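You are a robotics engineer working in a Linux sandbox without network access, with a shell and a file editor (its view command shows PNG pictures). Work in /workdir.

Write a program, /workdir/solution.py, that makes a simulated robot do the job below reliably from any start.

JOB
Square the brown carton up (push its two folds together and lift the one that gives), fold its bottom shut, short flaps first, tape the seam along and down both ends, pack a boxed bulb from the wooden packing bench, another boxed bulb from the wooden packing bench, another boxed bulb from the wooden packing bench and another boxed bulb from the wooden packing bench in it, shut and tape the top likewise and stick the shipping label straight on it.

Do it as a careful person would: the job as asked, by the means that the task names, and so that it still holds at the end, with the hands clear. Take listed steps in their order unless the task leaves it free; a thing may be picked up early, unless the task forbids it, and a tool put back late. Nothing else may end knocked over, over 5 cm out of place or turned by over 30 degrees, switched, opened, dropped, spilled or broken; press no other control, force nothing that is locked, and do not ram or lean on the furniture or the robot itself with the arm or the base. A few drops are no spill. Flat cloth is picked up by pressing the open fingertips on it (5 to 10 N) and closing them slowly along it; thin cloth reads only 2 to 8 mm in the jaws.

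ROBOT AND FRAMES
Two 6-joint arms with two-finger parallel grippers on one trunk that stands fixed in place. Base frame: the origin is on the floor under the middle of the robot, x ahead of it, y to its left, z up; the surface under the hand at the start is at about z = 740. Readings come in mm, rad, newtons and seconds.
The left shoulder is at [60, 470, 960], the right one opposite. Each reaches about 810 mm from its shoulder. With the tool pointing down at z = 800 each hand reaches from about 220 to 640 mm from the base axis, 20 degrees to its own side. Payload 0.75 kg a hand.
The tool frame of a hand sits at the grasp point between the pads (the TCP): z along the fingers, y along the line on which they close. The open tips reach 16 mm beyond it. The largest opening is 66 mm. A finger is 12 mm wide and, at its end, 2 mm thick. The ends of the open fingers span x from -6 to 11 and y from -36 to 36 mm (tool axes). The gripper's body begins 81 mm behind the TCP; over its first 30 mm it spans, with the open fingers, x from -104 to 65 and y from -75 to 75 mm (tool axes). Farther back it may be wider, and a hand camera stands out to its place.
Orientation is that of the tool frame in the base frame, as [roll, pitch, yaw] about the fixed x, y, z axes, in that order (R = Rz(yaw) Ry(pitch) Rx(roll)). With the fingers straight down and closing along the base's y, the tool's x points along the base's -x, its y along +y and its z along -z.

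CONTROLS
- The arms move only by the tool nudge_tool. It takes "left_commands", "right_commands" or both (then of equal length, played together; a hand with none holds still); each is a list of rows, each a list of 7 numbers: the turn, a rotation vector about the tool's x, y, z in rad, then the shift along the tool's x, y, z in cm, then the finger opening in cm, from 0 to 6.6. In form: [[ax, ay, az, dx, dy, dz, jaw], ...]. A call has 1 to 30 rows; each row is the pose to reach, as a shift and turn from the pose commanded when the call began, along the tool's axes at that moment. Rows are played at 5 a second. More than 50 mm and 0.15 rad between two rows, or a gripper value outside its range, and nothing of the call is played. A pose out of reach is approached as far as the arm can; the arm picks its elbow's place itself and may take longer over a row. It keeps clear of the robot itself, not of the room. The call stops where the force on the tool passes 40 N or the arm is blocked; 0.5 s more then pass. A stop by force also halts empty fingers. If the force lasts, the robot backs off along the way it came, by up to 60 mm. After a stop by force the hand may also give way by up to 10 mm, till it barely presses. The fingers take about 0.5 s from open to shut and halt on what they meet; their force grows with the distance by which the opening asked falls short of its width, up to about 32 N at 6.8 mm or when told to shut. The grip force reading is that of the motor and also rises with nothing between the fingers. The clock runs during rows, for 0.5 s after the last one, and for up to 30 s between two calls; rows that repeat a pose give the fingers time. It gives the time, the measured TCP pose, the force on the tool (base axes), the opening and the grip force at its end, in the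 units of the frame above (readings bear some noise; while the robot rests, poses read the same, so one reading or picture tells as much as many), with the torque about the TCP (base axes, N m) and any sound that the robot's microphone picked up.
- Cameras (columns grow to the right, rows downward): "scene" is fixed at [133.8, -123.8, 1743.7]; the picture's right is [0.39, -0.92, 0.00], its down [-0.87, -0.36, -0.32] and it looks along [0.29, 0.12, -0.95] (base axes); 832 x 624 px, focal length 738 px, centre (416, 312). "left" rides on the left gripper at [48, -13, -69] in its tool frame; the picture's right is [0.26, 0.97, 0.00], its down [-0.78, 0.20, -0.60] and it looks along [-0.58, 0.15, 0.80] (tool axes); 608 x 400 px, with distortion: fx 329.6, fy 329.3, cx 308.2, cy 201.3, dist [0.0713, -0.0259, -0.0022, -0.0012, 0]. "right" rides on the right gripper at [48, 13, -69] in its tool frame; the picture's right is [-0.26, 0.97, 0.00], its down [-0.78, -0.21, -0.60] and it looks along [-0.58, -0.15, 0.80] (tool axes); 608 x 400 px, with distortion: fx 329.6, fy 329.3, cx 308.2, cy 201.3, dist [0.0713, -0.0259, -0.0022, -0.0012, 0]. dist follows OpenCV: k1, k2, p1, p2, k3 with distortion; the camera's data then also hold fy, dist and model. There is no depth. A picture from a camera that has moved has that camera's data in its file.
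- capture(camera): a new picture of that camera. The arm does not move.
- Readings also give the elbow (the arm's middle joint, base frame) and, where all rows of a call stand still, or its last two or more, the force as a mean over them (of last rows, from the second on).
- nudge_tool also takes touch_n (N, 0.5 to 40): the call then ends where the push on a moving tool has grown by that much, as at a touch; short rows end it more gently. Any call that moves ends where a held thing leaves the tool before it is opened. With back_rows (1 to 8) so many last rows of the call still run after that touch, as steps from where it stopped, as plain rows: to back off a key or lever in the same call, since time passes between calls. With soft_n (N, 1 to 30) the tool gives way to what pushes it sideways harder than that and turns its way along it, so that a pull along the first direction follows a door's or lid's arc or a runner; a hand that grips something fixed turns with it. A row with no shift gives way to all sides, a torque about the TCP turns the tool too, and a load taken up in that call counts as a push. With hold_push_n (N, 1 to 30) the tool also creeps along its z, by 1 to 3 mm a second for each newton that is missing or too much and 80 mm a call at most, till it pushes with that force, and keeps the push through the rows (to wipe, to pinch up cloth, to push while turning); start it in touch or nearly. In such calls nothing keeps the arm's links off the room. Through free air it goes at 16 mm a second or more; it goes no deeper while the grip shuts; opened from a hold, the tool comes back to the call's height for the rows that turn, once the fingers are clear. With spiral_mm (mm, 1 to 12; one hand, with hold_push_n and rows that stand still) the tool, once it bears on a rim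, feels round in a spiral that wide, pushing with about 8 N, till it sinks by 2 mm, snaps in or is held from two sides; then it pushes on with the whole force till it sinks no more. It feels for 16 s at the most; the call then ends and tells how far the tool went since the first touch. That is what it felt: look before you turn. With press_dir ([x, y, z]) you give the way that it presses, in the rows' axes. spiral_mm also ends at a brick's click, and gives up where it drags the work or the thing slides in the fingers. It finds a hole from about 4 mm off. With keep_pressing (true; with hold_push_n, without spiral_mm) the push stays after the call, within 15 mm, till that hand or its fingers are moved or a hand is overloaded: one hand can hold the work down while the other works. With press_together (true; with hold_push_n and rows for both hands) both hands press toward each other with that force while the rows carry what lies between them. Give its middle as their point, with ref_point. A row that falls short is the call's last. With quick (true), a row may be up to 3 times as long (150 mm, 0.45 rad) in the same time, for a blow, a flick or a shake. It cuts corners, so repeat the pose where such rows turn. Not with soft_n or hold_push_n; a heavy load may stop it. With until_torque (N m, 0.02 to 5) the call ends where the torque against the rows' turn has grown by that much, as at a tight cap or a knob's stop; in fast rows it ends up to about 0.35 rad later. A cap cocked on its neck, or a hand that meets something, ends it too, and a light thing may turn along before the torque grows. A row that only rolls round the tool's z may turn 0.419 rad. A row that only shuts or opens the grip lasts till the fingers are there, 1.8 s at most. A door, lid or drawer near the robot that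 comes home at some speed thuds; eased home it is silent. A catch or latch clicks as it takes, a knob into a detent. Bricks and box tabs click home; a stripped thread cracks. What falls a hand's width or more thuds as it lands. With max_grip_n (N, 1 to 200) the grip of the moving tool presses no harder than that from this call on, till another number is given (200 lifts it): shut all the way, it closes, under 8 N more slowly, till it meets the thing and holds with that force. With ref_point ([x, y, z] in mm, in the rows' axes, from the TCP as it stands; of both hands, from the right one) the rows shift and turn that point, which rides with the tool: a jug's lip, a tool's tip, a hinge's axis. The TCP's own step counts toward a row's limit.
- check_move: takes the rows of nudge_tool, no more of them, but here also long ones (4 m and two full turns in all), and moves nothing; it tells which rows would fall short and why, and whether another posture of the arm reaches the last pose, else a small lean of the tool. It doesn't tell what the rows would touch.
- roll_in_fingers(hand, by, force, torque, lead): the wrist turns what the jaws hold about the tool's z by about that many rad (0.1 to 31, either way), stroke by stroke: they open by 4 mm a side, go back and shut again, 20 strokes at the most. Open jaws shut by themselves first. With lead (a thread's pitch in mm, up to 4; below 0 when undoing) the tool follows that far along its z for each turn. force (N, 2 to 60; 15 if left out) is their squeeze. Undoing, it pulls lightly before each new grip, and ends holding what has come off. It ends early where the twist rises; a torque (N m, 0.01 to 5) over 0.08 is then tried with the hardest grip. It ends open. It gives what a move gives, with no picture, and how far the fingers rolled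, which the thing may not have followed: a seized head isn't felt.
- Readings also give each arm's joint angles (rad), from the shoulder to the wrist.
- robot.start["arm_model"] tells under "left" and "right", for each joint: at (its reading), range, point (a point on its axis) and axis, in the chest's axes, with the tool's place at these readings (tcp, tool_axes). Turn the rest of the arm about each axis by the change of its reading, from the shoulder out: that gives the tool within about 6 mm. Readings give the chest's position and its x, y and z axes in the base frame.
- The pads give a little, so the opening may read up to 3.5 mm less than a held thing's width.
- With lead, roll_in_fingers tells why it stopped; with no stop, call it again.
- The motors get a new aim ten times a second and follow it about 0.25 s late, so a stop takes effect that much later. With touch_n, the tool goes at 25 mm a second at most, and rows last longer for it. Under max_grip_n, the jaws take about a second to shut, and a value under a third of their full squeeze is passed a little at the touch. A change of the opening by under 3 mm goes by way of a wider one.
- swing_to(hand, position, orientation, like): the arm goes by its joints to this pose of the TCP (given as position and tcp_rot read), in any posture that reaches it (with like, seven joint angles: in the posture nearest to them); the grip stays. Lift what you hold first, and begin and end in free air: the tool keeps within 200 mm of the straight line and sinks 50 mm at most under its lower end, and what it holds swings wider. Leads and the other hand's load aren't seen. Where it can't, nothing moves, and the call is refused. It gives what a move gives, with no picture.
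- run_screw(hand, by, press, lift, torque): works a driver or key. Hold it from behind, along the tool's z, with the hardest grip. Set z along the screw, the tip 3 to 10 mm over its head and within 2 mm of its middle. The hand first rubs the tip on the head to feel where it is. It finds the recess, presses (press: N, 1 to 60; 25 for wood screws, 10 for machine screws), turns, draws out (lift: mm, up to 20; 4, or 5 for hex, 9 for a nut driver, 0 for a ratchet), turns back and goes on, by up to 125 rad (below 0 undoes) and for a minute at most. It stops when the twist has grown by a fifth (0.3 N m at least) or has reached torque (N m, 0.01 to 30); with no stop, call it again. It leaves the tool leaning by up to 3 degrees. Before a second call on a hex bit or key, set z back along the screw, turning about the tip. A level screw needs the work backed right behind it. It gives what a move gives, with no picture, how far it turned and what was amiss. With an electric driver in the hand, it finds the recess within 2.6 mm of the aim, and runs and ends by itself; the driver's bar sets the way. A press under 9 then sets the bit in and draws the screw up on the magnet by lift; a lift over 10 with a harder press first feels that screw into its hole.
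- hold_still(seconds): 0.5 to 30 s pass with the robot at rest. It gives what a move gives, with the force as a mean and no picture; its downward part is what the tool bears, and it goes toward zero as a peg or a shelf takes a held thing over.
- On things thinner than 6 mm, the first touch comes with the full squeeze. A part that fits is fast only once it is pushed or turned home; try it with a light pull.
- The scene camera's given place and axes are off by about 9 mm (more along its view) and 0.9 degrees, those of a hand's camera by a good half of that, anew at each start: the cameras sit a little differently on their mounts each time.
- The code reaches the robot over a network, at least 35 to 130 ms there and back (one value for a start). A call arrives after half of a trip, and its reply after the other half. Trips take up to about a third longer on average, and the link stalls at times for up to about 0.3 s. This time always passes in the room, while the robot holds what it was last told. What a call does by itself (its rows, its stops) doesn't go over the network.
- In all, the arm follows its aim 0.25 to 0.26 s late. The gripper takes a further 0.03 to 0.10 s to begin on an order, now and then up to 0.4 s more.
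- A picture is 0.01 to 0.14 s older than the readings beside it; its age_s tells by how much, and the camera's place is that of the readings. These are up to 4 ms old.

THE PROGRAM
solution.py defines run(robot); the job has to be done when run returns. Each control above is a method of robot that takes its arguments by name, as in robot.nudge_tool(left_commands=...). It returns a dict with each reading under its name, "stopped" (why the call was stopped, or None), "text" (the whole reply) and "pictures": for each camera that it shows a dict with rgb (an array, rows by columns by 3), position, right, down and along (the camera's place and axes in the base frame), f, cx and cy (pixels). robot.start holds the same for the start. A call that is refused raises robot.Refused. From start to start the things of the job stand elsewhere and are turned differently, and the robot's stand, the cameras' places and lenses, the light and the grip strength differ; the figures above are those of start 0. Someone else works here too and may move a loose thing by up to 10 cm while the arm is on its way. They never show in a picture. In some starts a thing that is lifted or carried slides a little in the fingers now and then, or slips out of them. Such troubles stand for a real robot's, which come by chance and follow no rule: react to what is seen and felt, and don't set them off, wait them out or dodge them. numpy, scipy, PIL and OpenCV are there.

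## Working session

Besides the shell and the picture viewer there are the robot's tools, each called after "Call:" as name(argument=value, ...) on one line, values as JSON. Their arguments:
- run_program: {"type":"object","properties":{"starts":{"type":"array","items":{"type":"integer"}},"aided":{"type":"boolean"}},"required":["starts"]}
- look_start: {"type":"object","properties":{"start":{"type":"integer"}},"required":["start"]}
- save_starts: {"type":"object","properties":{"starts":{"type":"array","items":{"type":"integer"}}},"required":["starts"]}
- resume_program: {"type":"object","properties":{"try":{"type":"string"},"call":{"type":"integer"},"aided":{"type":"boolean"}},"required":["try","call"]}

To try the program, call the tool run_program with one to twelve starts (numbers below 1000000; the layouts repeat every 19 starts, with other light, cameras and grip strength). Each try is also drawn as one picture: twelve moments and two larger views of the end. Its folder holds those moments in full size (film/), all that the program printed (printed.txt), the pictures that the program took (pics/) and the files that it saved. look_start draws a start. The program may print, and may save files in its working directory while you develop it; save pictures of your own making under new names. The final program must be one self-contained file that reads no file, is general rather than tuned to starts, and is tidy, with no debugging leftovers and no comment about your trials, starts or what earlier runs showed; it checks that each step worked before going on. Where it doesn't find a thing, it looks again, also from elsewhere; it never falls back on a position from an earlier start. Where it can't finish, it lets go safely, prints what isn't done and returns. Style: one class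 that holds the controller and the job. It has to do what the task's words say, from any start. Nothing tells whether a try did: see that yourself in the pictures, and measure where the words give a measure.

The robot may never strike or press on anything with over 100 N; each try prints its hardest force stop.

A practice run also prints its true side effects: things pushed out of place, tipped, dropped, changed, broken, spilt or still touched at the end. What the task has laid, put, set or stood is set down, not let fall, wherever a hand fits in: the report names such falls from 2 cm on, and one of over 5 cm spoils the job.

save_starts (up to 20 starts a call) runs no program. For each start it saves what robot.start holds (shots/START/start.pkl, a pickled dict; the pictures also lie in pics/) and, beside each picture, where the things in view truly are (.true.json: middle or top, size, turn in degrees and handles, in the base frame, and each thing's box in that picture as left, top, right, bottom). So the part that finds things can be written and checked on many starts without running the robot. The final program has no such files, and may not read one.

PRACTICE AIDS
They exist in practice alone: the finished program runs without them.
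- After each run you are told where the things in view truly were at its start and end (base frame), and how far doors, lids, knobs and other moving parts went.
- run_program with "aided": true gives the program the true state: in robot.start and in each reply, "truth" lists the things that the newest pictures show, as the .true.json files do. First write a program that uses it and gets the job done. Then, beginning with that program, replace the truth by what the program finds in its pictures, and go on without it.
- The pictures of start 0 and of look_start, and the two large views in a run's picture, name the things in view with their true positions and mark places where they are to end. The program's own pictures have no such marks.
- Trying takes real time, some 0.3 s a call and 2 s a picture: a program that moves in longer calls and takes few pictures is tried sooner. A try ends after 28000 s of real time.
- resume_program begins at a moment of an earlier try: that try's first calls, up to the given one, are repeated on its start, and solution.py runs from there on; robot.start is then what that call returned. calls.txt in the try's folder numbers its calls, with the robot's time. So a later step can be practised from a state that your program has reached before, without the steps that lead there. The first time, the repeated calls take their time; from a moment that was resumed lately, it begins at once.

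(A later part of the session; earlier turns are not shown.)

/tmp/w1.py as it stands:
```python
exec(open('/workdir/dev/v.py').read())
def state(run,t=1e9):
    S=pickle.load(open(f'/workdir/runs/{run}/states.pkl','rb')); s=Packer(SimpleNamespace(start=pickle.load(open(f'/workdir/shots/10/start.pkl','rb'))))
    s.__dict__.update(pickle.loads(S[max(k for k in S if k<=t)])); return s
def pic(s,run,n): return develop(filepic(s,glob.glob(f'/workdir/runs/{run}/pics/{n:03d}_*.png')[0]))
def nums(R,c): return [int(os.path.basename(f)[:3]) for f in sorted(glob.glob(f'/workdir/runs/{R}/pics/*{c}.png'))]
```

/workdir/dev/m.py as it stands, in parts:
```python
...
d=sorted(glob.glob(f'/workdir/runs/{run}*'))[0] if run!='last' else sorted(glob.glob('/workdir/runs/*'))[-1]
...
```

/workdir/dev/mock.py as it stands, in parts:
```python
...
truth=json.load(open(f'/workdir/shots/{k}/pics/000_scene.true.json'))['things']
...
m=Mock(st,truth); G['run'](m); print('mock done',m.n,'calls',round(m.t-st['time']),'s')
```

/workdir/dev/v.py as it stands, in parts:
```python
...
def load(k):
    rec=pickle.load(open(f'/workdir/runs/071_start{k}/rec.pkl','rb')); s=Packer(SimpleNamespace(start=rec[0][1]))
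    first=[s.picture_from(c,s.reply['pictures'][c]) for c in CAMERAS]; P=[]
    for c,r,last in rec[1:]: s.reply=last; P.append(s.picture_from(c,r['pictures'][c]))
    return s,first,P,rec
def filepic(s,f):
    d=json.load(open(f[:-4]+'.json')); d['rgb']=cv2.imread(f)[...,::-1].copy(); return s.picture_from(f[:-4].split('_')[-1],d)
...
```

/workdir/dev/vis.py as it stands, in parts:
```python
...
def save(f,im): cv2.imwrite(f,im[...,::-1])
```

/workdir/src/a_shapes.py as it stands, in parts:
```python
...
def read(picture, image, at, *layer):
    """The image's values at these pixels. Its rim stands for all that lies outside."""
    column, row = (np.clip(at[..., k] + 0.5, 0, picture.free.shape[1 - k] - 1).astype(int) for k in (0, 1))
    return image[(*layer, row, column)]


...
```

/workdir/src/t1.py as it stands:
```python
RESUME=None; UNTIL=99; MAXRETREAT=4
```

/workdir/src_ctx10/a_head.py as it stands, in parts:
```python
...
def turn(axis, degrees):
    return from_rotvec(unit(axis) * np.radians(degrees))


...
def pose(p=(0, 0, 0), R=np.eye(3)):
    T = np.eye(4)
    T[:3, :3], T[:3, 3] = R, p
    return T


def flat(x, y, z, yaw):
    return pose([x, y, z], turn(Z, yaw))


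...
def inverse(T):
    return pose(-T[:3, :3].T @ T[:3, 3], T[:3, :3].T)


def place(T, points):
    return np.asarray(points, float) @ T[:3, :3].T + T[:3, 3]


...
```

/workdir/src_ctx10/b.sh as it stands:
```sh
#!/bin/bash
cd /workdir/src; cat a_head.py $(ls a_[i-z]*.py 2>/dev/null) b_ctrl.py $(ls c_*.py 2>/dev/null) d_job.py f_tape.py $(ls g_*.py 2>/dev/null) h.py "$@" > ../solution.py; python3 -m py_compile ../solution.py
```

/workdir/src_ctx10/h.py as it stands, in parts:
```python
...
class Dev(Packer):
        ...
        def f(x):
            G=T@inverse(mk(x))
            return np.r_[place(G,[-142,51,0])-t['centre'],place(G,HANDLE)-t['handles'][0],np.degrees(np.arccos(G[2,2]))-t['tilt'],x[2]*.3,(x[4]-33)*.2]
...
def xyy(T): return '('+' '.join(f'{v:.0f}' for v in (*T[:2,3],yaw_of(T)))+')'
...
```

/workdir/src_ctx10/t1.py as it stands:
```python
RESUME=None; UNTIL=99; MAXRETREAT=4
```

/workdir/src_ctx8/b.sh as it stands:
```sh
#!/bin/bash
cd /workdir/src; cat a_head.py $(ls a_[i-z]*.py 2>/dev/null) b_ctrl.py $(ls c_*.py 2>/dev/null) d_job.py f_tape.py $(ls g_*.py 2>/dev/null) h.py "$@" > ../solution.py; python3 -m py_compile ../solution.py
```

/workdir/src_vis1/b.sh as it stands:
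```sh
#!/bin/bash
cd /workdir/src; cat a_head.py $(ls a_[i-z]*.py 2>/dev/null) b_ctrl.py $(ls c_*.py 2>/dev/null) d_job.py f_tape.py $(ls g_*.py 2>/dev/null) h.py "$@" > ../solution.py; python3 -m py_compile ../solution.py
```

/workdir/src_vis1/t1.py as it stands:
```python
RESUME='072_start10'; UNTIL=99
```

View /tmp/m.png

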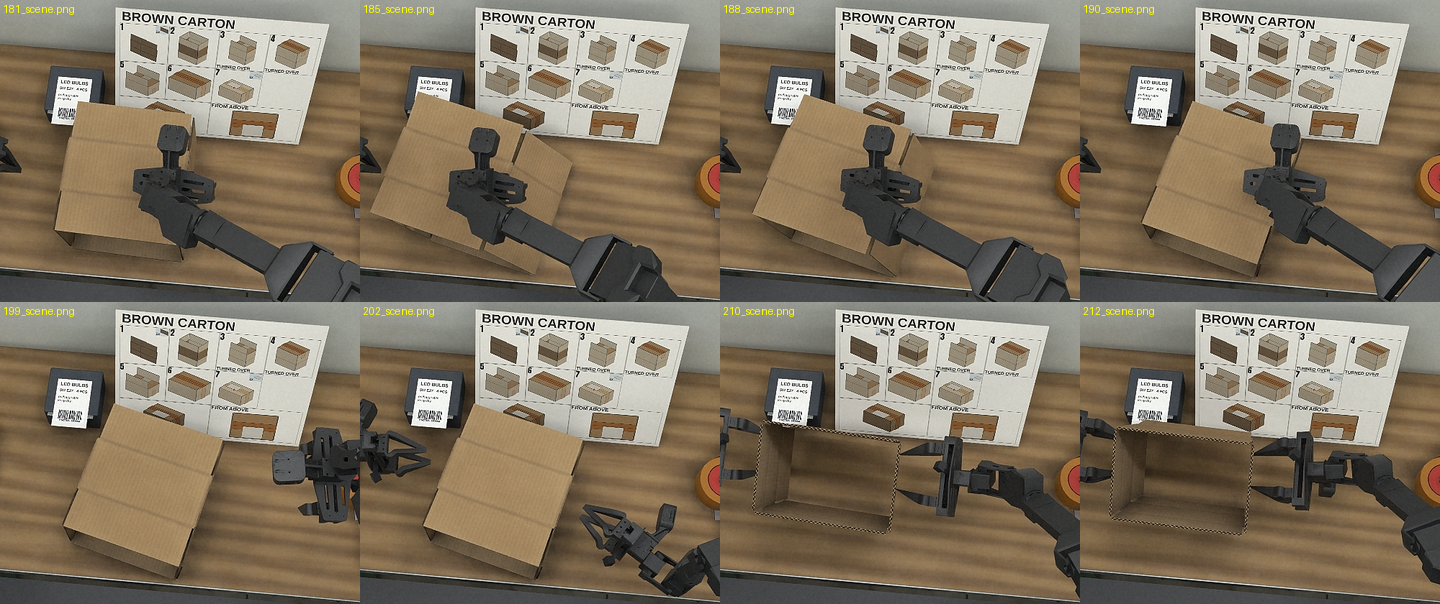

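```bash
cd /workdir; cat > /tmp/b.py <<'E'
exec(open('/tmp/w1.py').read())
SHIFT={10:(0,100),1:(50,-50),5:(50,50),14:(50,50),8:(50,50),13:(50,50),3:(50,50),11:(50,50),2:(50,-50),6:(50,-50),16:(50,-50),17:(50,0),12:(50,0),9:(50,0)}
for k in range(19):
    b,bl,l=truth(k); dx,dy=SHIFT.get(k,(0,0)); C=place(l,[[-57,-38,0],[-57,38,0]])
    print(k,'edge',205+dx,390+dy,'blank',xyy(b).round(),'label',xyy(l).round(),'corners',C[:,:2].round().ravel(),'rel',(xyy(l)[:2]-[dx,dy]).round())
E
python3 /tmp/b.py; cat dev/allk.sh; cat dev/mock.py
```

```text
0 edge 205 390 blank [ 390. -220.   -0.] label [575. 115.  -0.] corners [518.  77. 518. 153.] rel [575. 115.]
1 edge 255 340 blank [ 447. -308.    2.] label [641.  73.  17.] corners [598.  20. 575.  93.] rel [591. 123.]
2 edge 255 340 blank [ 403. -310.  -10.] label [609.  80. -14.] corners [545.  57. 563. 131.] rel [559. 130.]
3 edge 255 440 blank [ 425. -177.   -7.] label [662. 191.  13.] corners [615. 141. 598. 215.] rel [612. 141.]
4 edge 205 390 blank [ 390. -220.   -0.] label [575. 115.  -0.] corners [518.  77. 518. 153.] rel [575. 115.]
5 edge 255 440 blank [ 406. -176.  -17.] label [642. 151.   5.] corners [589. 108. 582. 184.] rel [592. 101.]
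6 edge 255 340 blank [ 385. -278.    6.] label [635.  73.  -5.] corners [575.  40. 582. 116.] rel [585. 123.]
7 edge 205 390 blank [ 373. -204.  -13.] label [562. 112.  -3.] corners [503.  77. 507. 153.] rel [562. 112.]
8 edge 255 440 blank [ 396. -188.    8.] label [678. 167.   1.] corners [622. 128. 620. 204.] rel [628. 117.]
9 edge 255 390 blank [ 422. -183.   12.] label [589. 141.   1.] corners [533. 102. 531. 178.] rel [539. 141.]
10 edge 205 490 blank [ 390. -120.   -0.] label [575. 215.  -0.] corners [518. 177. 518. 253.] rel [575. 115.]
11 edge 255 440 blank [ 387. -199.   16.] label [645. 216.  -8.] corners [583. 186. 594. 262.] rel [595. 166.]
12 edge 255 390 blank [ 383. -236.   16.] label [629. 134.  -1.] corners [571.  97. 573. 173.] rel [579. 134.]
13 edge 255 440 blank [ 404. -196.   10.] label [631. 168.  -7.] corners [570. 137. 579. 213.] rel [581. 118.]
14 edge 255 440 blank [ 440. -170.   -0.] label [625. 165.  -0.] corners [568. 127. 568. 203.] rel [575. 115.]
15 edge 205 390 blank [ 390. -220.   -0.] label [575. 115.  -0.] corners [518.  77. 518. 153.] rel [575. 115.]
16 edge 255 340 blank [ 430. -307.   10.] label [631.  99.  23.] corners [593.  42. 564. 112.] rel [581. 149.]
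17 edge 255 390 blank [ 390. -273.   -9.] label [607. 145.  25.] corners [571.  86. 539. 155.] rel [557. 145.]
18 edge 205 390 blank [ 390. -220.   -0.] label [575. 115.  -0.] corners [518.  77. 518. 153.] rel [575. 115.]
#!/bin/bash
cd /workdir/src; for k in ${@:-$(seq 0 18)}; do echo "K=$k $(K=$k python3 ../dev/mock.py 10 2>&1 | grep -v "^==\|spread_flaps\|take_label.*feeder\|press:.*hands\|stick_label.*hands\|left carton [5-9]" | sed 's/  ! //; s/bulb[0-3]/b/g; s/left /L/g; s/right /R/g' | grep -v "[a-z] \([6-9]\|10\)$" | cut -c1-110 | head -9 | tr '\n' '|')"; done
# kinematic stand-in: python3 mock.py [start | run:time]
import sys,pickle,os,json,copy,numpy as np
from scipy.spatial.transform import Rotation as Rot
L={}; exec(open('/workdir/dev/lib.py').read().replace("_log=open(","_log=None and open("),L); pose,ik,fk=L['pose'],L['ik'],L['fk']
class Mock:
    class Refused(Exception): pass
    def __init__(s,st,truth):
        s.start=st; st['truth']=s.truth=truth; s.t=st['time']; s.n=0
        s.T={h:pose(st[h+'_position'],Rot.from_euler('xyz',st[h+'_tcp_rot']).as_matrix()) for h in('left','right')}
        s.q={h:np.delete(st[h+'_joint angles'],2) for h in s.T}; s.j={h:st[h+'_opening'] for h in s.T}
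    def reply(s,text='',pic=None):
        r={'stopped':None,'text':text,'time':s.t,'truth':s.truth,'pictures':{pic:dict(PICS[pic])} if pic else {}}; s.n+=1
        for h,T in s.T.items():
            r.update({h+'_position':list(T[:3,3]),h+'_tcp_rot':list(Rot.from_matrix(T[:3,:3]).as_euler('xyz')),h+'_ft_force':[0,0,0],h+'_moment':[0,0,0],h+'_opening':s.j[h],h+'_gripper_force':0,h+'_joint angles':list(np.insert(s.q[h],2,0))})
        return r
    def nudge_tool(s,left_commands=None,right_commands=None,**kw):
        text=''; json.dumps([left_commands,right_commands,kw])
        assert not(left_commands and right_commands) or len(left_commands)==len(right_commands)
        for h,rows in (('left',left_commands),('right',right_commands)):
            if not rows: continue
            assert len(rows)<=30; T0=s.T[h]
            for i,r in enumerate(rows):
                T=T0@pose(np.array(r[3:6])*10,Rot.from_rotvec(r[:3]).as_matrix()); D=L['inv'](s.T[h])@T
                assert np.linalg.norm(D[:3,3])<=50 and np.linalg.norm(L['rotvec'](D[:3,:3]))<=.15 and 0<=r[6]<=6.6,(h,i,D,r)
                qs=ik(h,T); q=min(qs,key=lambda q:np.abs(q-s.q[h]).max()) if qs else None
                if q is None or np.abs(q-s.q[h]).max()>.9: print('MOCK',h,'out of reach',i,T[:3,3].round(),s.q[h].round(2),q); text=h+' hand out of reach'; break
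                s.T[h]=T; s.q[h]=q; s.lim=kw.get('max_grip_n',getattr(s,'lim',200)); s.j[h]=max(r[6]*10,47.7*(s.lim==8 and h=='left'))
        s.t+=.2*len(left_commands or right_commands)+.6
        return s.reply(text)
    def swing_to(s,hand,position,orientation,like=None):
        T=pose(position,Rot.from_euler('xyz',orientation).as_matrix()); ref=np.delete(like,2) if like is not None else s.q[hand]
        s.q[hand]=min(ik(hand,T),key=lambda q:np.abs(q-ref).sum()); s.T[hand]=T; s.t+=3; return s.reply()
    def capture(s,camera): return s.reply(pic=camera)
    def hold_still(s,seconds): s.t+=seconds; return s.reply()
a=sys.argv[1] if len(sys.argv)>1 else '10'
k=a if a.isdigit() else '10'
st=pickle.load(open(f'/workdir/shots/{k}/start.pkl','rb')); PICS=st['pictures']
truth=json.load(open(f'/workdir/shots/{k}/pics/000_scene.true.json'))['things']
if '@' in a: st['time']=float(a[1:])
if ':' in a:
    import glob
    run,t=a.split(':'); rec=pickle.load(open(glob.glob(f'/workdir/runs/{run}_*/rec.pkl')[0],'rb'))
    r=[x for x in (y[1] for y in rec) if x['time']<=float(t)+.1][-1]; st=dict(r,pictures=PICS); truth=r.get('truth',[])
os.makedirs('/tmp/mock',exist_ok=True); os.chdir('/tmp/mock')
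G={'__name__':'s'}; exec(compile(open('/workdir/solution.py').read(),'solution.py','exec'),G)
m=Mock(st,truth); G['run'](m); print('mock done',m.n,'calls',round(m.t-st['time']),'s')
```

```bash
cd /workdir; for k in 13; do echo "#$k"; awk '/^== 10/,/^== 12/' runs/081_start$k/log.txt | cut -c1-150 | head -30; done; echo '#11'; awk '/^== 22/,0' runs/081_start11/log.txt | cut -c1-150 | head -42
```

```text
#13
== 10 tape the bottom 464.9
   hover likeliest:1689 117 [4 0] far 117 [4 0]
   T: bbf=50 carton[330 -274 876]y-44t90 fbf=50 ftf=1
   locate carton (390 -214 46) z 876 d [0 1] [0 0 49 49 86 87] fit 0.88 1307
   locate carton (302 -54 12) z 876 d [-83 -67] [1 0 35 31 66 80] fit 0.33 1217
   gun (684 -571 -14) (680 -574 -14)
   confirm gun_s (684 -571 -14) d [ 0.1 -0. ] 0.0 fit 0.76 101 tint 1.0
   grip right 24.1 14.2
   grip right 21.8 22.9
   gun in hand True 0.9 hang 73.1 at [-221.    34.   -12.3]
     true [73.5  0.3  0.6] [-220.5   30.6  -19.1] roller err [-5.4  2.6  2.1]
   hover likeliest:1689 42 [4 0] far 42 [0 0]
   T: bbf=90 carton[328 -272 878]y-44t90 fbf=90 rbf=90
   feel [0.2 1.  3.4] along -221.0 true roller [-3 -131 4] hang,pry [75 -7]
   T: carton[330 -274 876]y-44t90 lbf=90
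   feel [-4.8 -5.2  1.4] along -221.0 true roller [-8 -70 69] hang,pry [74 -7]
   feel [-4.4  0.5 -1.2] along -224.4 true roller [-8 -62 69] hang,pry [74 -6]
   T: carton[339 -279 876]y-43t90
   feel [ 0.3 -5.1  6.5] along -224.6 true roller [0 127 42] hang,pry [75 6]
   T: carton[350 -286 876]y-41t90
   feel [-0.  -4.3  4.1] along -224.6 true roller [1 122 40] hang,pry [75 6]
   T: carton[353 -288 876]y-40t90
   feel [ 0.2 -7.1  4.4] along -224.6 true roller [1 124 40] hang,pry [75 6]
   >> heard: snap
   grip right 21.8 14.2
   T: carton[363 -295 876]y-38t90
   locate carton (416 -229 52) z 876 d [15 -5] [0 0 90 90 90 90] fit 0.74 1197
   locate carton (416 -230 52) z 876 d [27 -16] [0 0 81 81 29 86] fit 0.74 1376
   tape shows True
== 11 turn the carton over 666.0
#11
== 22 tape the top 1116.6
   hover likeliest:1689 127 [0 0] far 127 [0 0]
   T: carton[449 -153 797]y-44t90 ftf=50
   locate carton (388 -211 45) z 798 d [2 4] [0 90 48 49 85 84] fit 0.86 1282
   locate carton (357 3 -6) z 798 d [-19 -6] [0 90 5 36 87 71] fit 0.37 1258
   gun (642 -531 22) (647 -531 22)
   confirm gun_s (643 -531 22) d [ 1.2 -0.2] -0.1 fit 0.83 59 tint 1.0
   grip right 22.0 12.6
   grip right 21.8 19.9
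   gun in hand True 0.9 hang 56.8 at [-221.2   34.   -12.7]
     true [57.4  0.3 -0.2] [-219.4   35.8  -16.2] roller err [-0.  -3.   2.2]
   hover likeliest:1689 67 [0 0] far 67 [0 0]
   T: btf=90 ftf=90 ltf=90 rtf=90
   feel [2.2 5.7 2.8] along -221.2 true roller [-8 -138 5] hang,pry [56 -8]
   feel [3.  6.  0.5] along -221.2 true roller [-11 -144 1] hang,pry [55 -10]
   feel [ 1.5  7.  -1. ] along -221.2 true roller [-18 -150 -1] hang,pry [54 -11]
   >> heard: snap
   T: carton[455 -148 797]y-48t90 ftf=87
   feel [-1.6 -1.4  3. ] along -221.2 true roller [-31 -53 68] hang,pry [52 -3]
   feel [-6.   1.2 -1. ] along -226.3 true roller [-33 -48 69] hang,pry [52 -3]
   T: btf=53 ftf=88
   feel [  4.4 -18.6  11.4] along -226.6 true roller [-24 121 46] hang,pry [51 7]
   feel [  3.3 -16.9   8.7] along -226.6 true roller [-35 131 39] hang,pry [48 9]
   feel [  2.2 -15.2   8.4] along -226.6 true roller [-38 138 36] hang,pry [47 10]
   grip right 18.4 13.0
   T: btf=50 carton[523 -244 797]y-85t90 ftf=42 ltf=87 rtf=87
   locate carton (437 -252 6) z 798 d [48 -39] [0 90 90 90 90 90] fit 0.73 1073
   locate carton (436 -253 5) z 798 d [48 -41] [0 90 49 41 81 77] fit 0.82 1322
RETREAT <run_path>.Mishap: the pictures show that it did not work []
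   hover likeliest:1689 87 [0 4] far 87 [0 4]
UNREACHABLE left 1 6 [423 -111 844] [ 0.04 -0.47 -0.88] wrist 606.0
RETREAT <run_path>.Mishap: a pose is out of reach ['bring:1486', 'shift_carton:1116', 'carry:1107', 'together:587', 'follow:580', 'play:1638', 'play:5
   locate carton (436 -252 5) z 798 d [0 1] [0 90 49 41 78 78] fit 0.85 1355
   locate carton (436 -252 5) z 798 d [0 1] [0 90 48 41 78 78] fit 0.85 1355
   hover likeliest:1689 84 [0 0] far 84 [0 0]
UNREACHABLE left 1 6 [424 -110 844] [ 0.04 -0.47 -0.88] wrist 606.0
RETREAT <run_path>.Mishap: a pose is out of reach ['bring:1486', 'shift_carton:1116', 'carry:1107', 'together:587', 'follow:580', 'play:1638', 'play:5
   locate carton (436 -252 5) z 798 d [0 0] [0 90 49 41 77 77] fit 0.85 1352
   locate carton (436 -252 5) z 798 d [0 0] [0 90 48 41 78 81] fit 0.86 1356
   hover likeliest:1689 86 [0 0] far 86 [0 0]
UNREACHABLE left 1 6 [424 -110 844] [ 0.04 -0.47 -0.88] wrist 606.0
RETREAT <run_path>.Mishap: a pose is out of reach ['bring:1486', 'shift_carton:1116', 'carry:1107', 'together:587', 'follow:580', 'play:1638', 'play:5
```

```bash
cd /workdir; echo '#8'; awk '/^== 22/,0' runs/081_start8/log.txt | cut -c1-150 | head -50; for k in 5 18 15 25 35; do echo "#$k"; grep -E "feel|tape shows" runs/081_start$k/log.txt | cut -c1-90; done
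```

```text
#8
== 22 tape the top 1147.0
   hover likeliest:1689 113 [0 0] far 113 [0 0]
   T: btf=50 carton[452 -147 797]y-44t90
   locate carton (392 -209 46) z 798 d [3 6] [0 90 49 49 67 85] fit 0.81 1262
   locate carton (372 18 1) z 798 d [-20 11] [0 90 7 34 28 71] fit 0.38 1212
   gun (591 -607 -24) (602 -601 -22)
   confirm gun_s (592 -607 -23) d [ 1.4 -0.2] 0.1 fit 0.92 51 tint 1.0
   grip right 22.0 13.3
   grip right 21.8 19.4
   gun in hand True 0.9 hang 82.4 at [-219.7   34.   -12.6]
     true [82.6  0.3 -0.3] [-223.4   38.8  -11.1] roller err [ 1.7 -6.1 -3.8]
   gun in hand True 0.9 hang 73.7 at [-220.7   34.   -12.4]
     true [74.   0.3  0. ] [-224.8   38.2  -11.1] roller err [ 1.3 -5.4 -4.5]
   hover likeliest:1689 47 [0 0] far 47 [0 0]
   T: btf=90 ftf=90 ltf=90 rtf=90
   feel [-0.1  1.5  3.1] along -220.7 true roller [9 -137 1] hang,pry [76 -8]
   feel [-5.  -1.4  0.7] along -220.7 true roller [-5 -61 67] hang,pry [74 -5]
   T: carton[454 -148 797]y-43t90
   feel [ 1.7 -3.6  6.5] along -223.1 true roller [5 130 43] hang,pry [76 7]
   T: carton[455 -149 797]y-43t90
   feel [ 0.6 -1.9  4.1] along -223.1 true roller [6 132 40] hang,pry [76 7]
   >> heard: snap
   grip right 22.0 13.2
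   locate carton (394 -211 47) z 798 d [-1 1] [0 90 90 90 90 90] fit 0.71 1028
   locate carton (396 -212 47) z 798 d [3 -3] [0 90 2 8 59 85] fit 0.67 1461
   tape shows True
== 23 put the tape gun back 1341.7
   gun (588 -610 -24) (598 -605 -23)
== 24 stick the label on 1351.7
   confirm label (679 159 0) d [ 1.4 -0.5] -0.2 fit 1.0 30 tint 0.93
   grip left 0.0 31.2
   T: label[436 -189 954]y-130t41
   hover likeliest:1689 23 [-8 -16] far 51 [-16 -16]
RETREAT <run_path>.Mishap: the carton is not where it was ['put_label_on:1432', 'stick_label:1415', 'unmoved:1685', 'unmoved:815']
   T: carton[449 -174 797]y-53t90 label[315 92 981]y-121t93
   T: label[313 93 981]y-123t95
   T: label[314 92 981]y-126t93
   locate carton (379 -226 36) z 798 d [-15 -14] [0 90 90 90 90 90] fit 0.72 1098
   locate carton (379 -226 36) z 798 d [-15 -14] [0 90 90 90 90 90] fit 0.72 1098
   locate stuck (391 -218 -54) z 857 d [-16 -12] [] fit 0.41 150
   T: carton[449 -175 797]y-53t90 label[313 -39 740]y-9t180
   hover likeliest:1689 82 [0 -4] far 82 [0 -4]
   T: carton[430 -172 797]y-44t90 label[310 -38 740]y-12t180
   locate carton (369 -234 46) z 798 d [-21 -19] [0 90 90 90 90 90] fit 0.72 1061
   locate carton (369 -234 46) z 798 d [-10 -8] [0 90 90 90 90 90] fit 0.71 1063
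   hover likeliest:1689 62 [4 0] far 62 [4 0]
   T: carton[430 -170 797]y-44t90 label[309 -36 740]y-13t180
   locate carton (368 -232 46) z 798 d [-21 -17] [0 90 90 90 90 90] fit 0.71 1066
   locate carton (369 -233 45) z 798 d [0 1] [0 90 90 90 90 90] fit 0.72 1051
   locate label_ (701 182 0) z 815 d [22 23] [] fit 0.73 100
#5
   feel [-2.   0.1  2.2] along -219.6 true roller [7 -135 3] hang,pry [74 -7]
   feel [-6.3 -3.1  0.3] along -219.6 true roller [-1 -66 69] hang,pry [74 -6]
   feel [-0.8 -4.3  6.1] along -221.7 true roller [5 129 42] hang,pry [75 7]
   feel [-0.8 -2.   3.8] along -221.7 true roller [7 131 40] hang,pry [75 6]
   tape shows True
   feel [-1.2 -0.   1.5] along -220.0 true roller [8 -137 1] hang,pry [76 -8]
   feel [-4.9 -2.5  0.6] along -220.0 true roller [-7 -57 67] hang,pry [74 -4]
   feel [ 1.  -2.6  6.1] along -222.5 true roller [5 132 42] hang,pry [76 7]
   feel [ 1.7 -1.   2.7] along -222.5 true roller [6 134 38] hang,pry [76 7]
   tape shows True
#18
   feel [-1.5 -3.7  1. ] along -217.3 true roller [-9 -135 -1] hang,pry [73 -7]
   feel [-1.8  1.1  2.2] along -217.3 true roller [-9 -132 0] hang,pry [73 -7]
   feel [-4.  -9.5  4.1] along -217.3 true roller [-9 -74 68] hang,pry [73 -6]
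   feel [-3.5 -8.2 -1.9] along -224.1 true roller [-10 -71 68] hang,pry [72 -6]
   feel [-0.2 -4.6  4.4] along -224.1 true roller [4 128 40] hang,pry [74 6]
   feel [ 0.5 -2.   2.7] along -224.1 true roller [3 130 39] hang,pry [73 6]
   tape shows True
   feel [-2.9 -2.3 -0.2] along -217.5 true roller [-9 -136 -4] hang,pry [72 -7]
   feel [ -3.2 -11.2   3.8] along -217.5 true roller [-7 -76 68] hang,pry [72 -6]
   feel [-4.3 -2.8 -1.3] along -224.0 true roller [-8 -68 68] hang,pry [71 -7]
   feel [ 1.  -3.3  5.2] along -224.3 true roller [6 127 41] hang,pry [73 6]
   feel [-0.1 -2.1  3.1] along -224.3 true roller [5 129 37] hang,pry [73 6]
   tape shows True
#15
   feel [-0.5  3.3  3.2] along -221.4 true roller [-7 -138 4] hang,pry [75 -7]
   feel [-1.1  2.2  2.3] along -221.4 true roller [-8 -140 2] hang,pry [75 -8]
   feel [-3.6 -4.4 -1.1] along -221.4 true roller [-12 -73 69] hang,pry [74 -6]
   feel [ -0.7 -10.1   8.3] along -221.9 true roller [-2 115 45] hang,pry [75 6]
   feel [-1.3 -7.2  4.7] along -221.9 true roller [-3 120 41] hang,pry [75 6]
   feel [-1.4 -7.2  5.2] along -221.9 true roller [-4 118 42] hang,pry [75 6]
   tape shows True
#25
   feel [1.9 0.9 4.1] along -219.9 true roller [5 -138 4] hang,pry [62 -7]
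   feel [-4.  -4.9  3.2] along -219.9 true roller [-6 -63 68] hang,pry [61 -3]
   feel [-4.3 -0.2 -1.6] along -225.5 true roller [-8 -56 68] hang,pry [60 -3]
   feel [ 3.7 -3.9  6. ] along -225.3 true roller [3 131 42] hang,pry [60 8]
   feel [ 3.4 -1.2  5. ] along -225.3 true roller [1 135 39] hang,pry [59 8]
   tape shows True
#35
   feel [-1.3  0.5  2.4] along -219.7 true roller [-2 -134 1] hang,pry [78 -8]
   feel [-6.1 -7.2  1.8] along -219.7 true roller [-10 -71 68] hang,pry [77 -7]
   feel [-5.4 -2.6 -1.3] along -223.7 true roller [-10 -65 69] hang,pry [77 -7]
   feel [-0.8 -6.   5.1] along -223.9 true roller [3 129 38] hang,pry [79 6]
   feel [ 0.2 -4.   3. ] along -223.9 true roller [3 133 35] hang,pry [79 7]
   feel [-0.7 -8.9  3.5] along -223.9 true roller [2 128 36] hang,pry [79 7]
   tape shows True
```

```bash
cd /workdir; python3 - <<'E'
import glob,cv2,numpy as np
F=sorted(glob.glob('/workdir/runs/081_start8/pics/*scene.png')); print(len(F),[f[-13:-10] for f in F])
E
grep -E "^==" runs/081_start8/log.txt | awk '{printf "%s:%s ",$2,$NF}'; grep -E "gun \(|RETREAT|STOP|>>" runs/081_start8/log.txt | cut -c1-120; python3 dev/m.py 081_start8 4 0.55 - "film/*"
```

```text
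80 ['000', '004', '036', '070', '142', '153', '156', '176', '179', '190', '194', '208', '211', '221', '225', '237', '241', '252', '255', '265', '293', '300', '311', '313', '319', '321', '323', '343', '346', '356', '359', '370', '374', '385', '388', '397', '408', '420', '431', '443', '459', '463', '467', '478', '489', '501', '512', '515', '528', '532', '543', '547', '557', '560', '570', '597', '604', '614', '620', '622', '641', '655', '667', '670', '680', '683', '693', '697', '712', '715', '725', '728', '738', '742', '757', '760', '770', '773', '783', '787']
0:0.0 1:126.6 2:145.7 3:165.4 4:184.7 5:206.2 6:277.8 7:309.2 8:361.3 9:430.3 10:475.5 11:673.7 12:728.8 13:763.2 14:763.2 15:785.2 16:832.7 17:880.5 18:964.9 19:1012.7 20:1061.6 21:1106.2 22:1147.0 23:1341.7 24:1351.7    gun (609 -569 -12) (619 -563 -11)
   >> heard: snap
RETREAT <run_path>.Mishap: it is not where it was ['pack_bulb:1000', 'pick_bulb:1712', 'pick_bulb:947', 'confirm:1681', 
   gun (591 -607 -24) (602 -601 -22)
   >> heard: snap
   gun (588 -610 -24) (598 -605 -23)
RETREAT <run_path>.Mishap: the carton is not where it was ['put_label_on:1432', 'stick_label:1415', 'unmoved:1685', 'unm
RETREAT <run_path>.Mishap: it is not where it was ['put_label_on:1431', 'take_label:1392', 'confirm:1681', 'confirm:808'
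RETREAT <run_path>.Mishap: it is not where it was ['put_label_on:1431', 'take_label:1392', 'confirm:1681', 'confirm:808'
RETREAT <run_path>.Mishap: it is not where it was ['put_label_on:1431', 'take_label:1392', 'confirm:1681', 'confirm:808'
(1408, 660)
```

View /tmp/m.png

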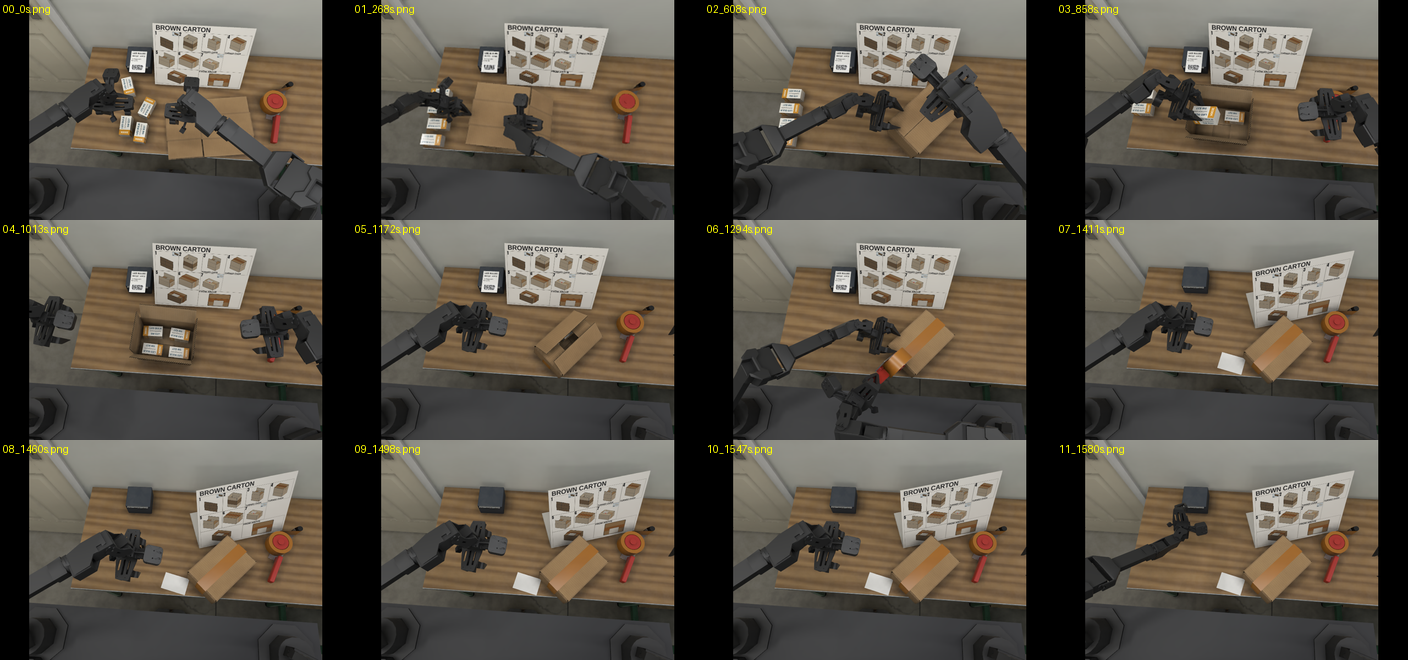

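```bash
cd /workdir/src; ./b.sh t1.py; K=8 python3 ../dev/mock.py 10 | grep -A12 "== 24" | cut -c1-120; cd ..; ls runs/081_start25/pics | tail -32 | grep png | tr '\n' ' '; python3 - <<'E'
import glob
from PIL import Image
F=sorted(glob.glob('/workdir/runs/081_start25/pics/*right.png'))[-3:]+sorted(glob.glob('/workdir/runs/081_start25/pics/*scene.png'))[-1:]
W=Image.new('RGB',(1216,800))
for i,f in enumerate(F): W.paste(Image.open(f).convert('RGB').crop((224,224,832,624) if 'scene' in f else (0,0,608,400)),((i%2)*608,(i//2)*400))
W.save('/tmp/m.png'); print(F)
E
```

```text
== 24 stick the label on 988.6
  ! take_label:1396 left feeder 3
  ! take_label:1397 left feeder -6
  ! press:1414 hands 23
  ! press:1415 hands 26
  ! stick_label:1423 hands 33
== end 1053.4
mock done 372 calls 1053 s
571_scene.png 574_right.png 577_right.png 580_right.png 590_left.png 591_right.png 592_scene.png 595_right.png 598_right.png 601_right.png 611_left.png 612_right.png 613_scene.png 616_right.png 619_right.png 622_right.png ['/workdir/runs/081_start25/pics/616_right.png', '/workdir/runs/081_start25/pics/619_right.png', '/workdir/runs/081_start25/pics/622_right.png', '/workdir/runs/081_start25/pics/613_scene.png']
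```

View /tmp/m.png

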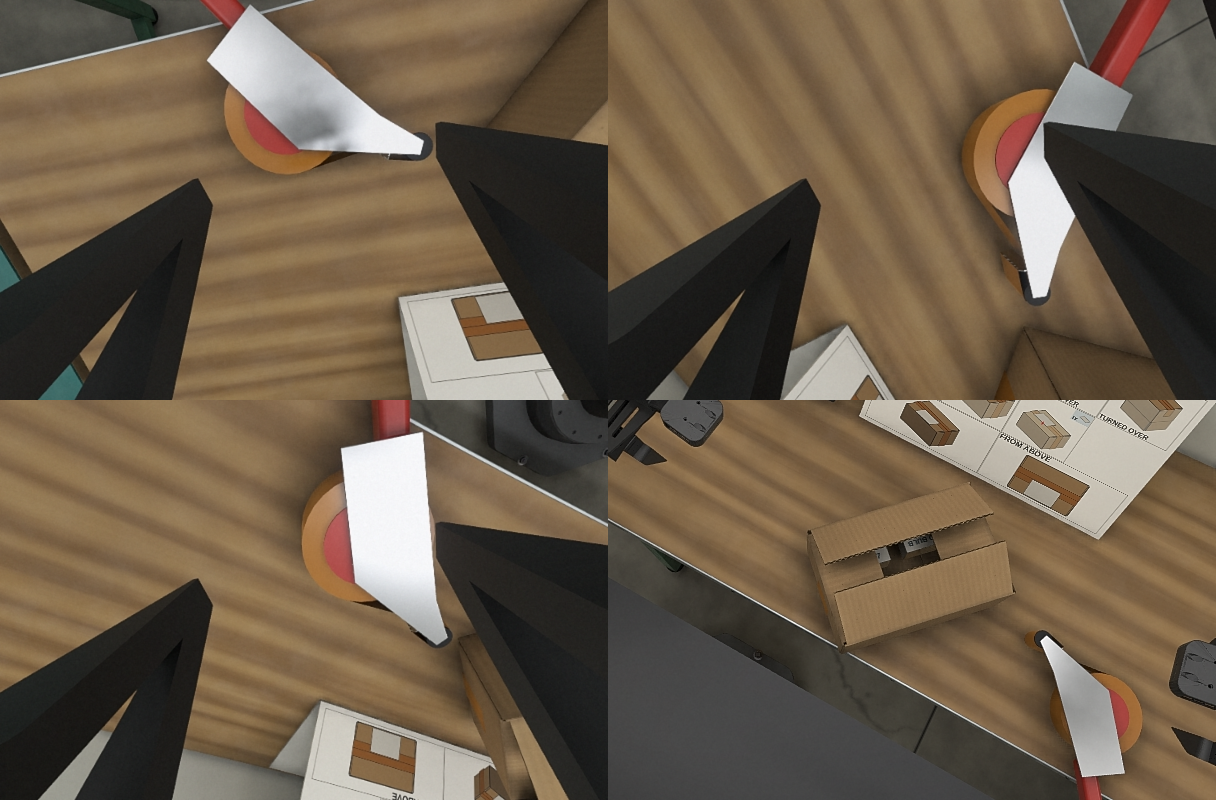

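```bash
cd /workdir; awk '$1>=636 && $1<=658' runs/081_start8/calls.txt | awk '{printf "%s:%s:%s ",$1,$2,substr($4,1,3)}'; ls runs/081_start8/pics | grep png | awk -F_ '$1>=636 && $1<=670' | tr '\n' ' '; python3 dev/m.py 081_start8 3 0.6 - 641 644 647 648 649 655 | tail -1; cat > /tmp/a.py <<'E'
exec(open('/tmp/w1.py').read())
s=state('081_start25'); G=flat(311,-544,767,34)@pose(R=turn(X,180))@pose([142,-51,0])
for n,pts in ((616,[(207,61),(248,6),(381,116),(424,141),(421,155),(299,149)]),(622,[(342,49),(423,33),(437,202),(448,236),(440,244),(356,181)]),(613,[(468+224,377+224),(516+224,373+224),(501+224,288+224),(441+224,236+224)])):
    f=glob.glob(f'/workdir/runs/081_start25/pics/{n}_*.png')[0]; p=filepic(s,f); d=json.load(open(f[:-4]+'.json'))
    K=np.array([[p.focus[0],0,p.centre[0]],[0,p.focus[1],p.centre[1]],[0,0,1]]); u=cv2.undistortPoints(np.float32(pts)[:,None],K,np.array(d.get('dist',np.zeros(5)),float))[:,0]
    r=np.c_[u,np.ones(len(u))]@p.pose[:3,:3].T; o=p.pose[:3,3]
    for z in (796,): P=o+r*((z-o[2])/r[:,2:]); print(n,place(inverse(G),P).round()[:,:2].tolist())
E
python3 /tmp/a.py
```

```text
636:1399.7:nud 637:1401.5:nud 638:1403.3:nud 639:1405.6:nud 640:1407.0:nud 641:1409.6:nud 642:1410.6:hol 643:1410.7:cap 644:1410.8:cap 645:1411.1:cap 646:1416.3:nud 647:1417.4:hol 648:1417.5:cap 649:1419.5:nud 650:1421.4:nud 651:1423.0:nud 652:1425.3:nud 653:1426.7:nud 654:1429.3:nud 655:1430.3:hol 656:1430.4:cap 657:1430.5:cap 658:1430.7:cap 639_left.png 640_right.png 641_scene.png 644_right.png 647_left.png 655_scene.png 665_left.png 666_right.png 667_scene.png 670_scene.png (1497, 748)
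616 [[-186.0, 68.0], [-186.0, 15.0], [-49.0, -0.0], [-5.0, -11.0], [2.0, -1.0], [-82.0, 70.0]]
622 [[-187.0, 68.0], [-187.0, 14.0], [-44.0, -2.0], [-1.0, -15.0], [9.0, -8.0], [-79.0, 68.0]]
613 [[-188.0, 3.0], [-189.0, 67.0], [-82.0, 73.0], [-6.0, 7.0]]
```

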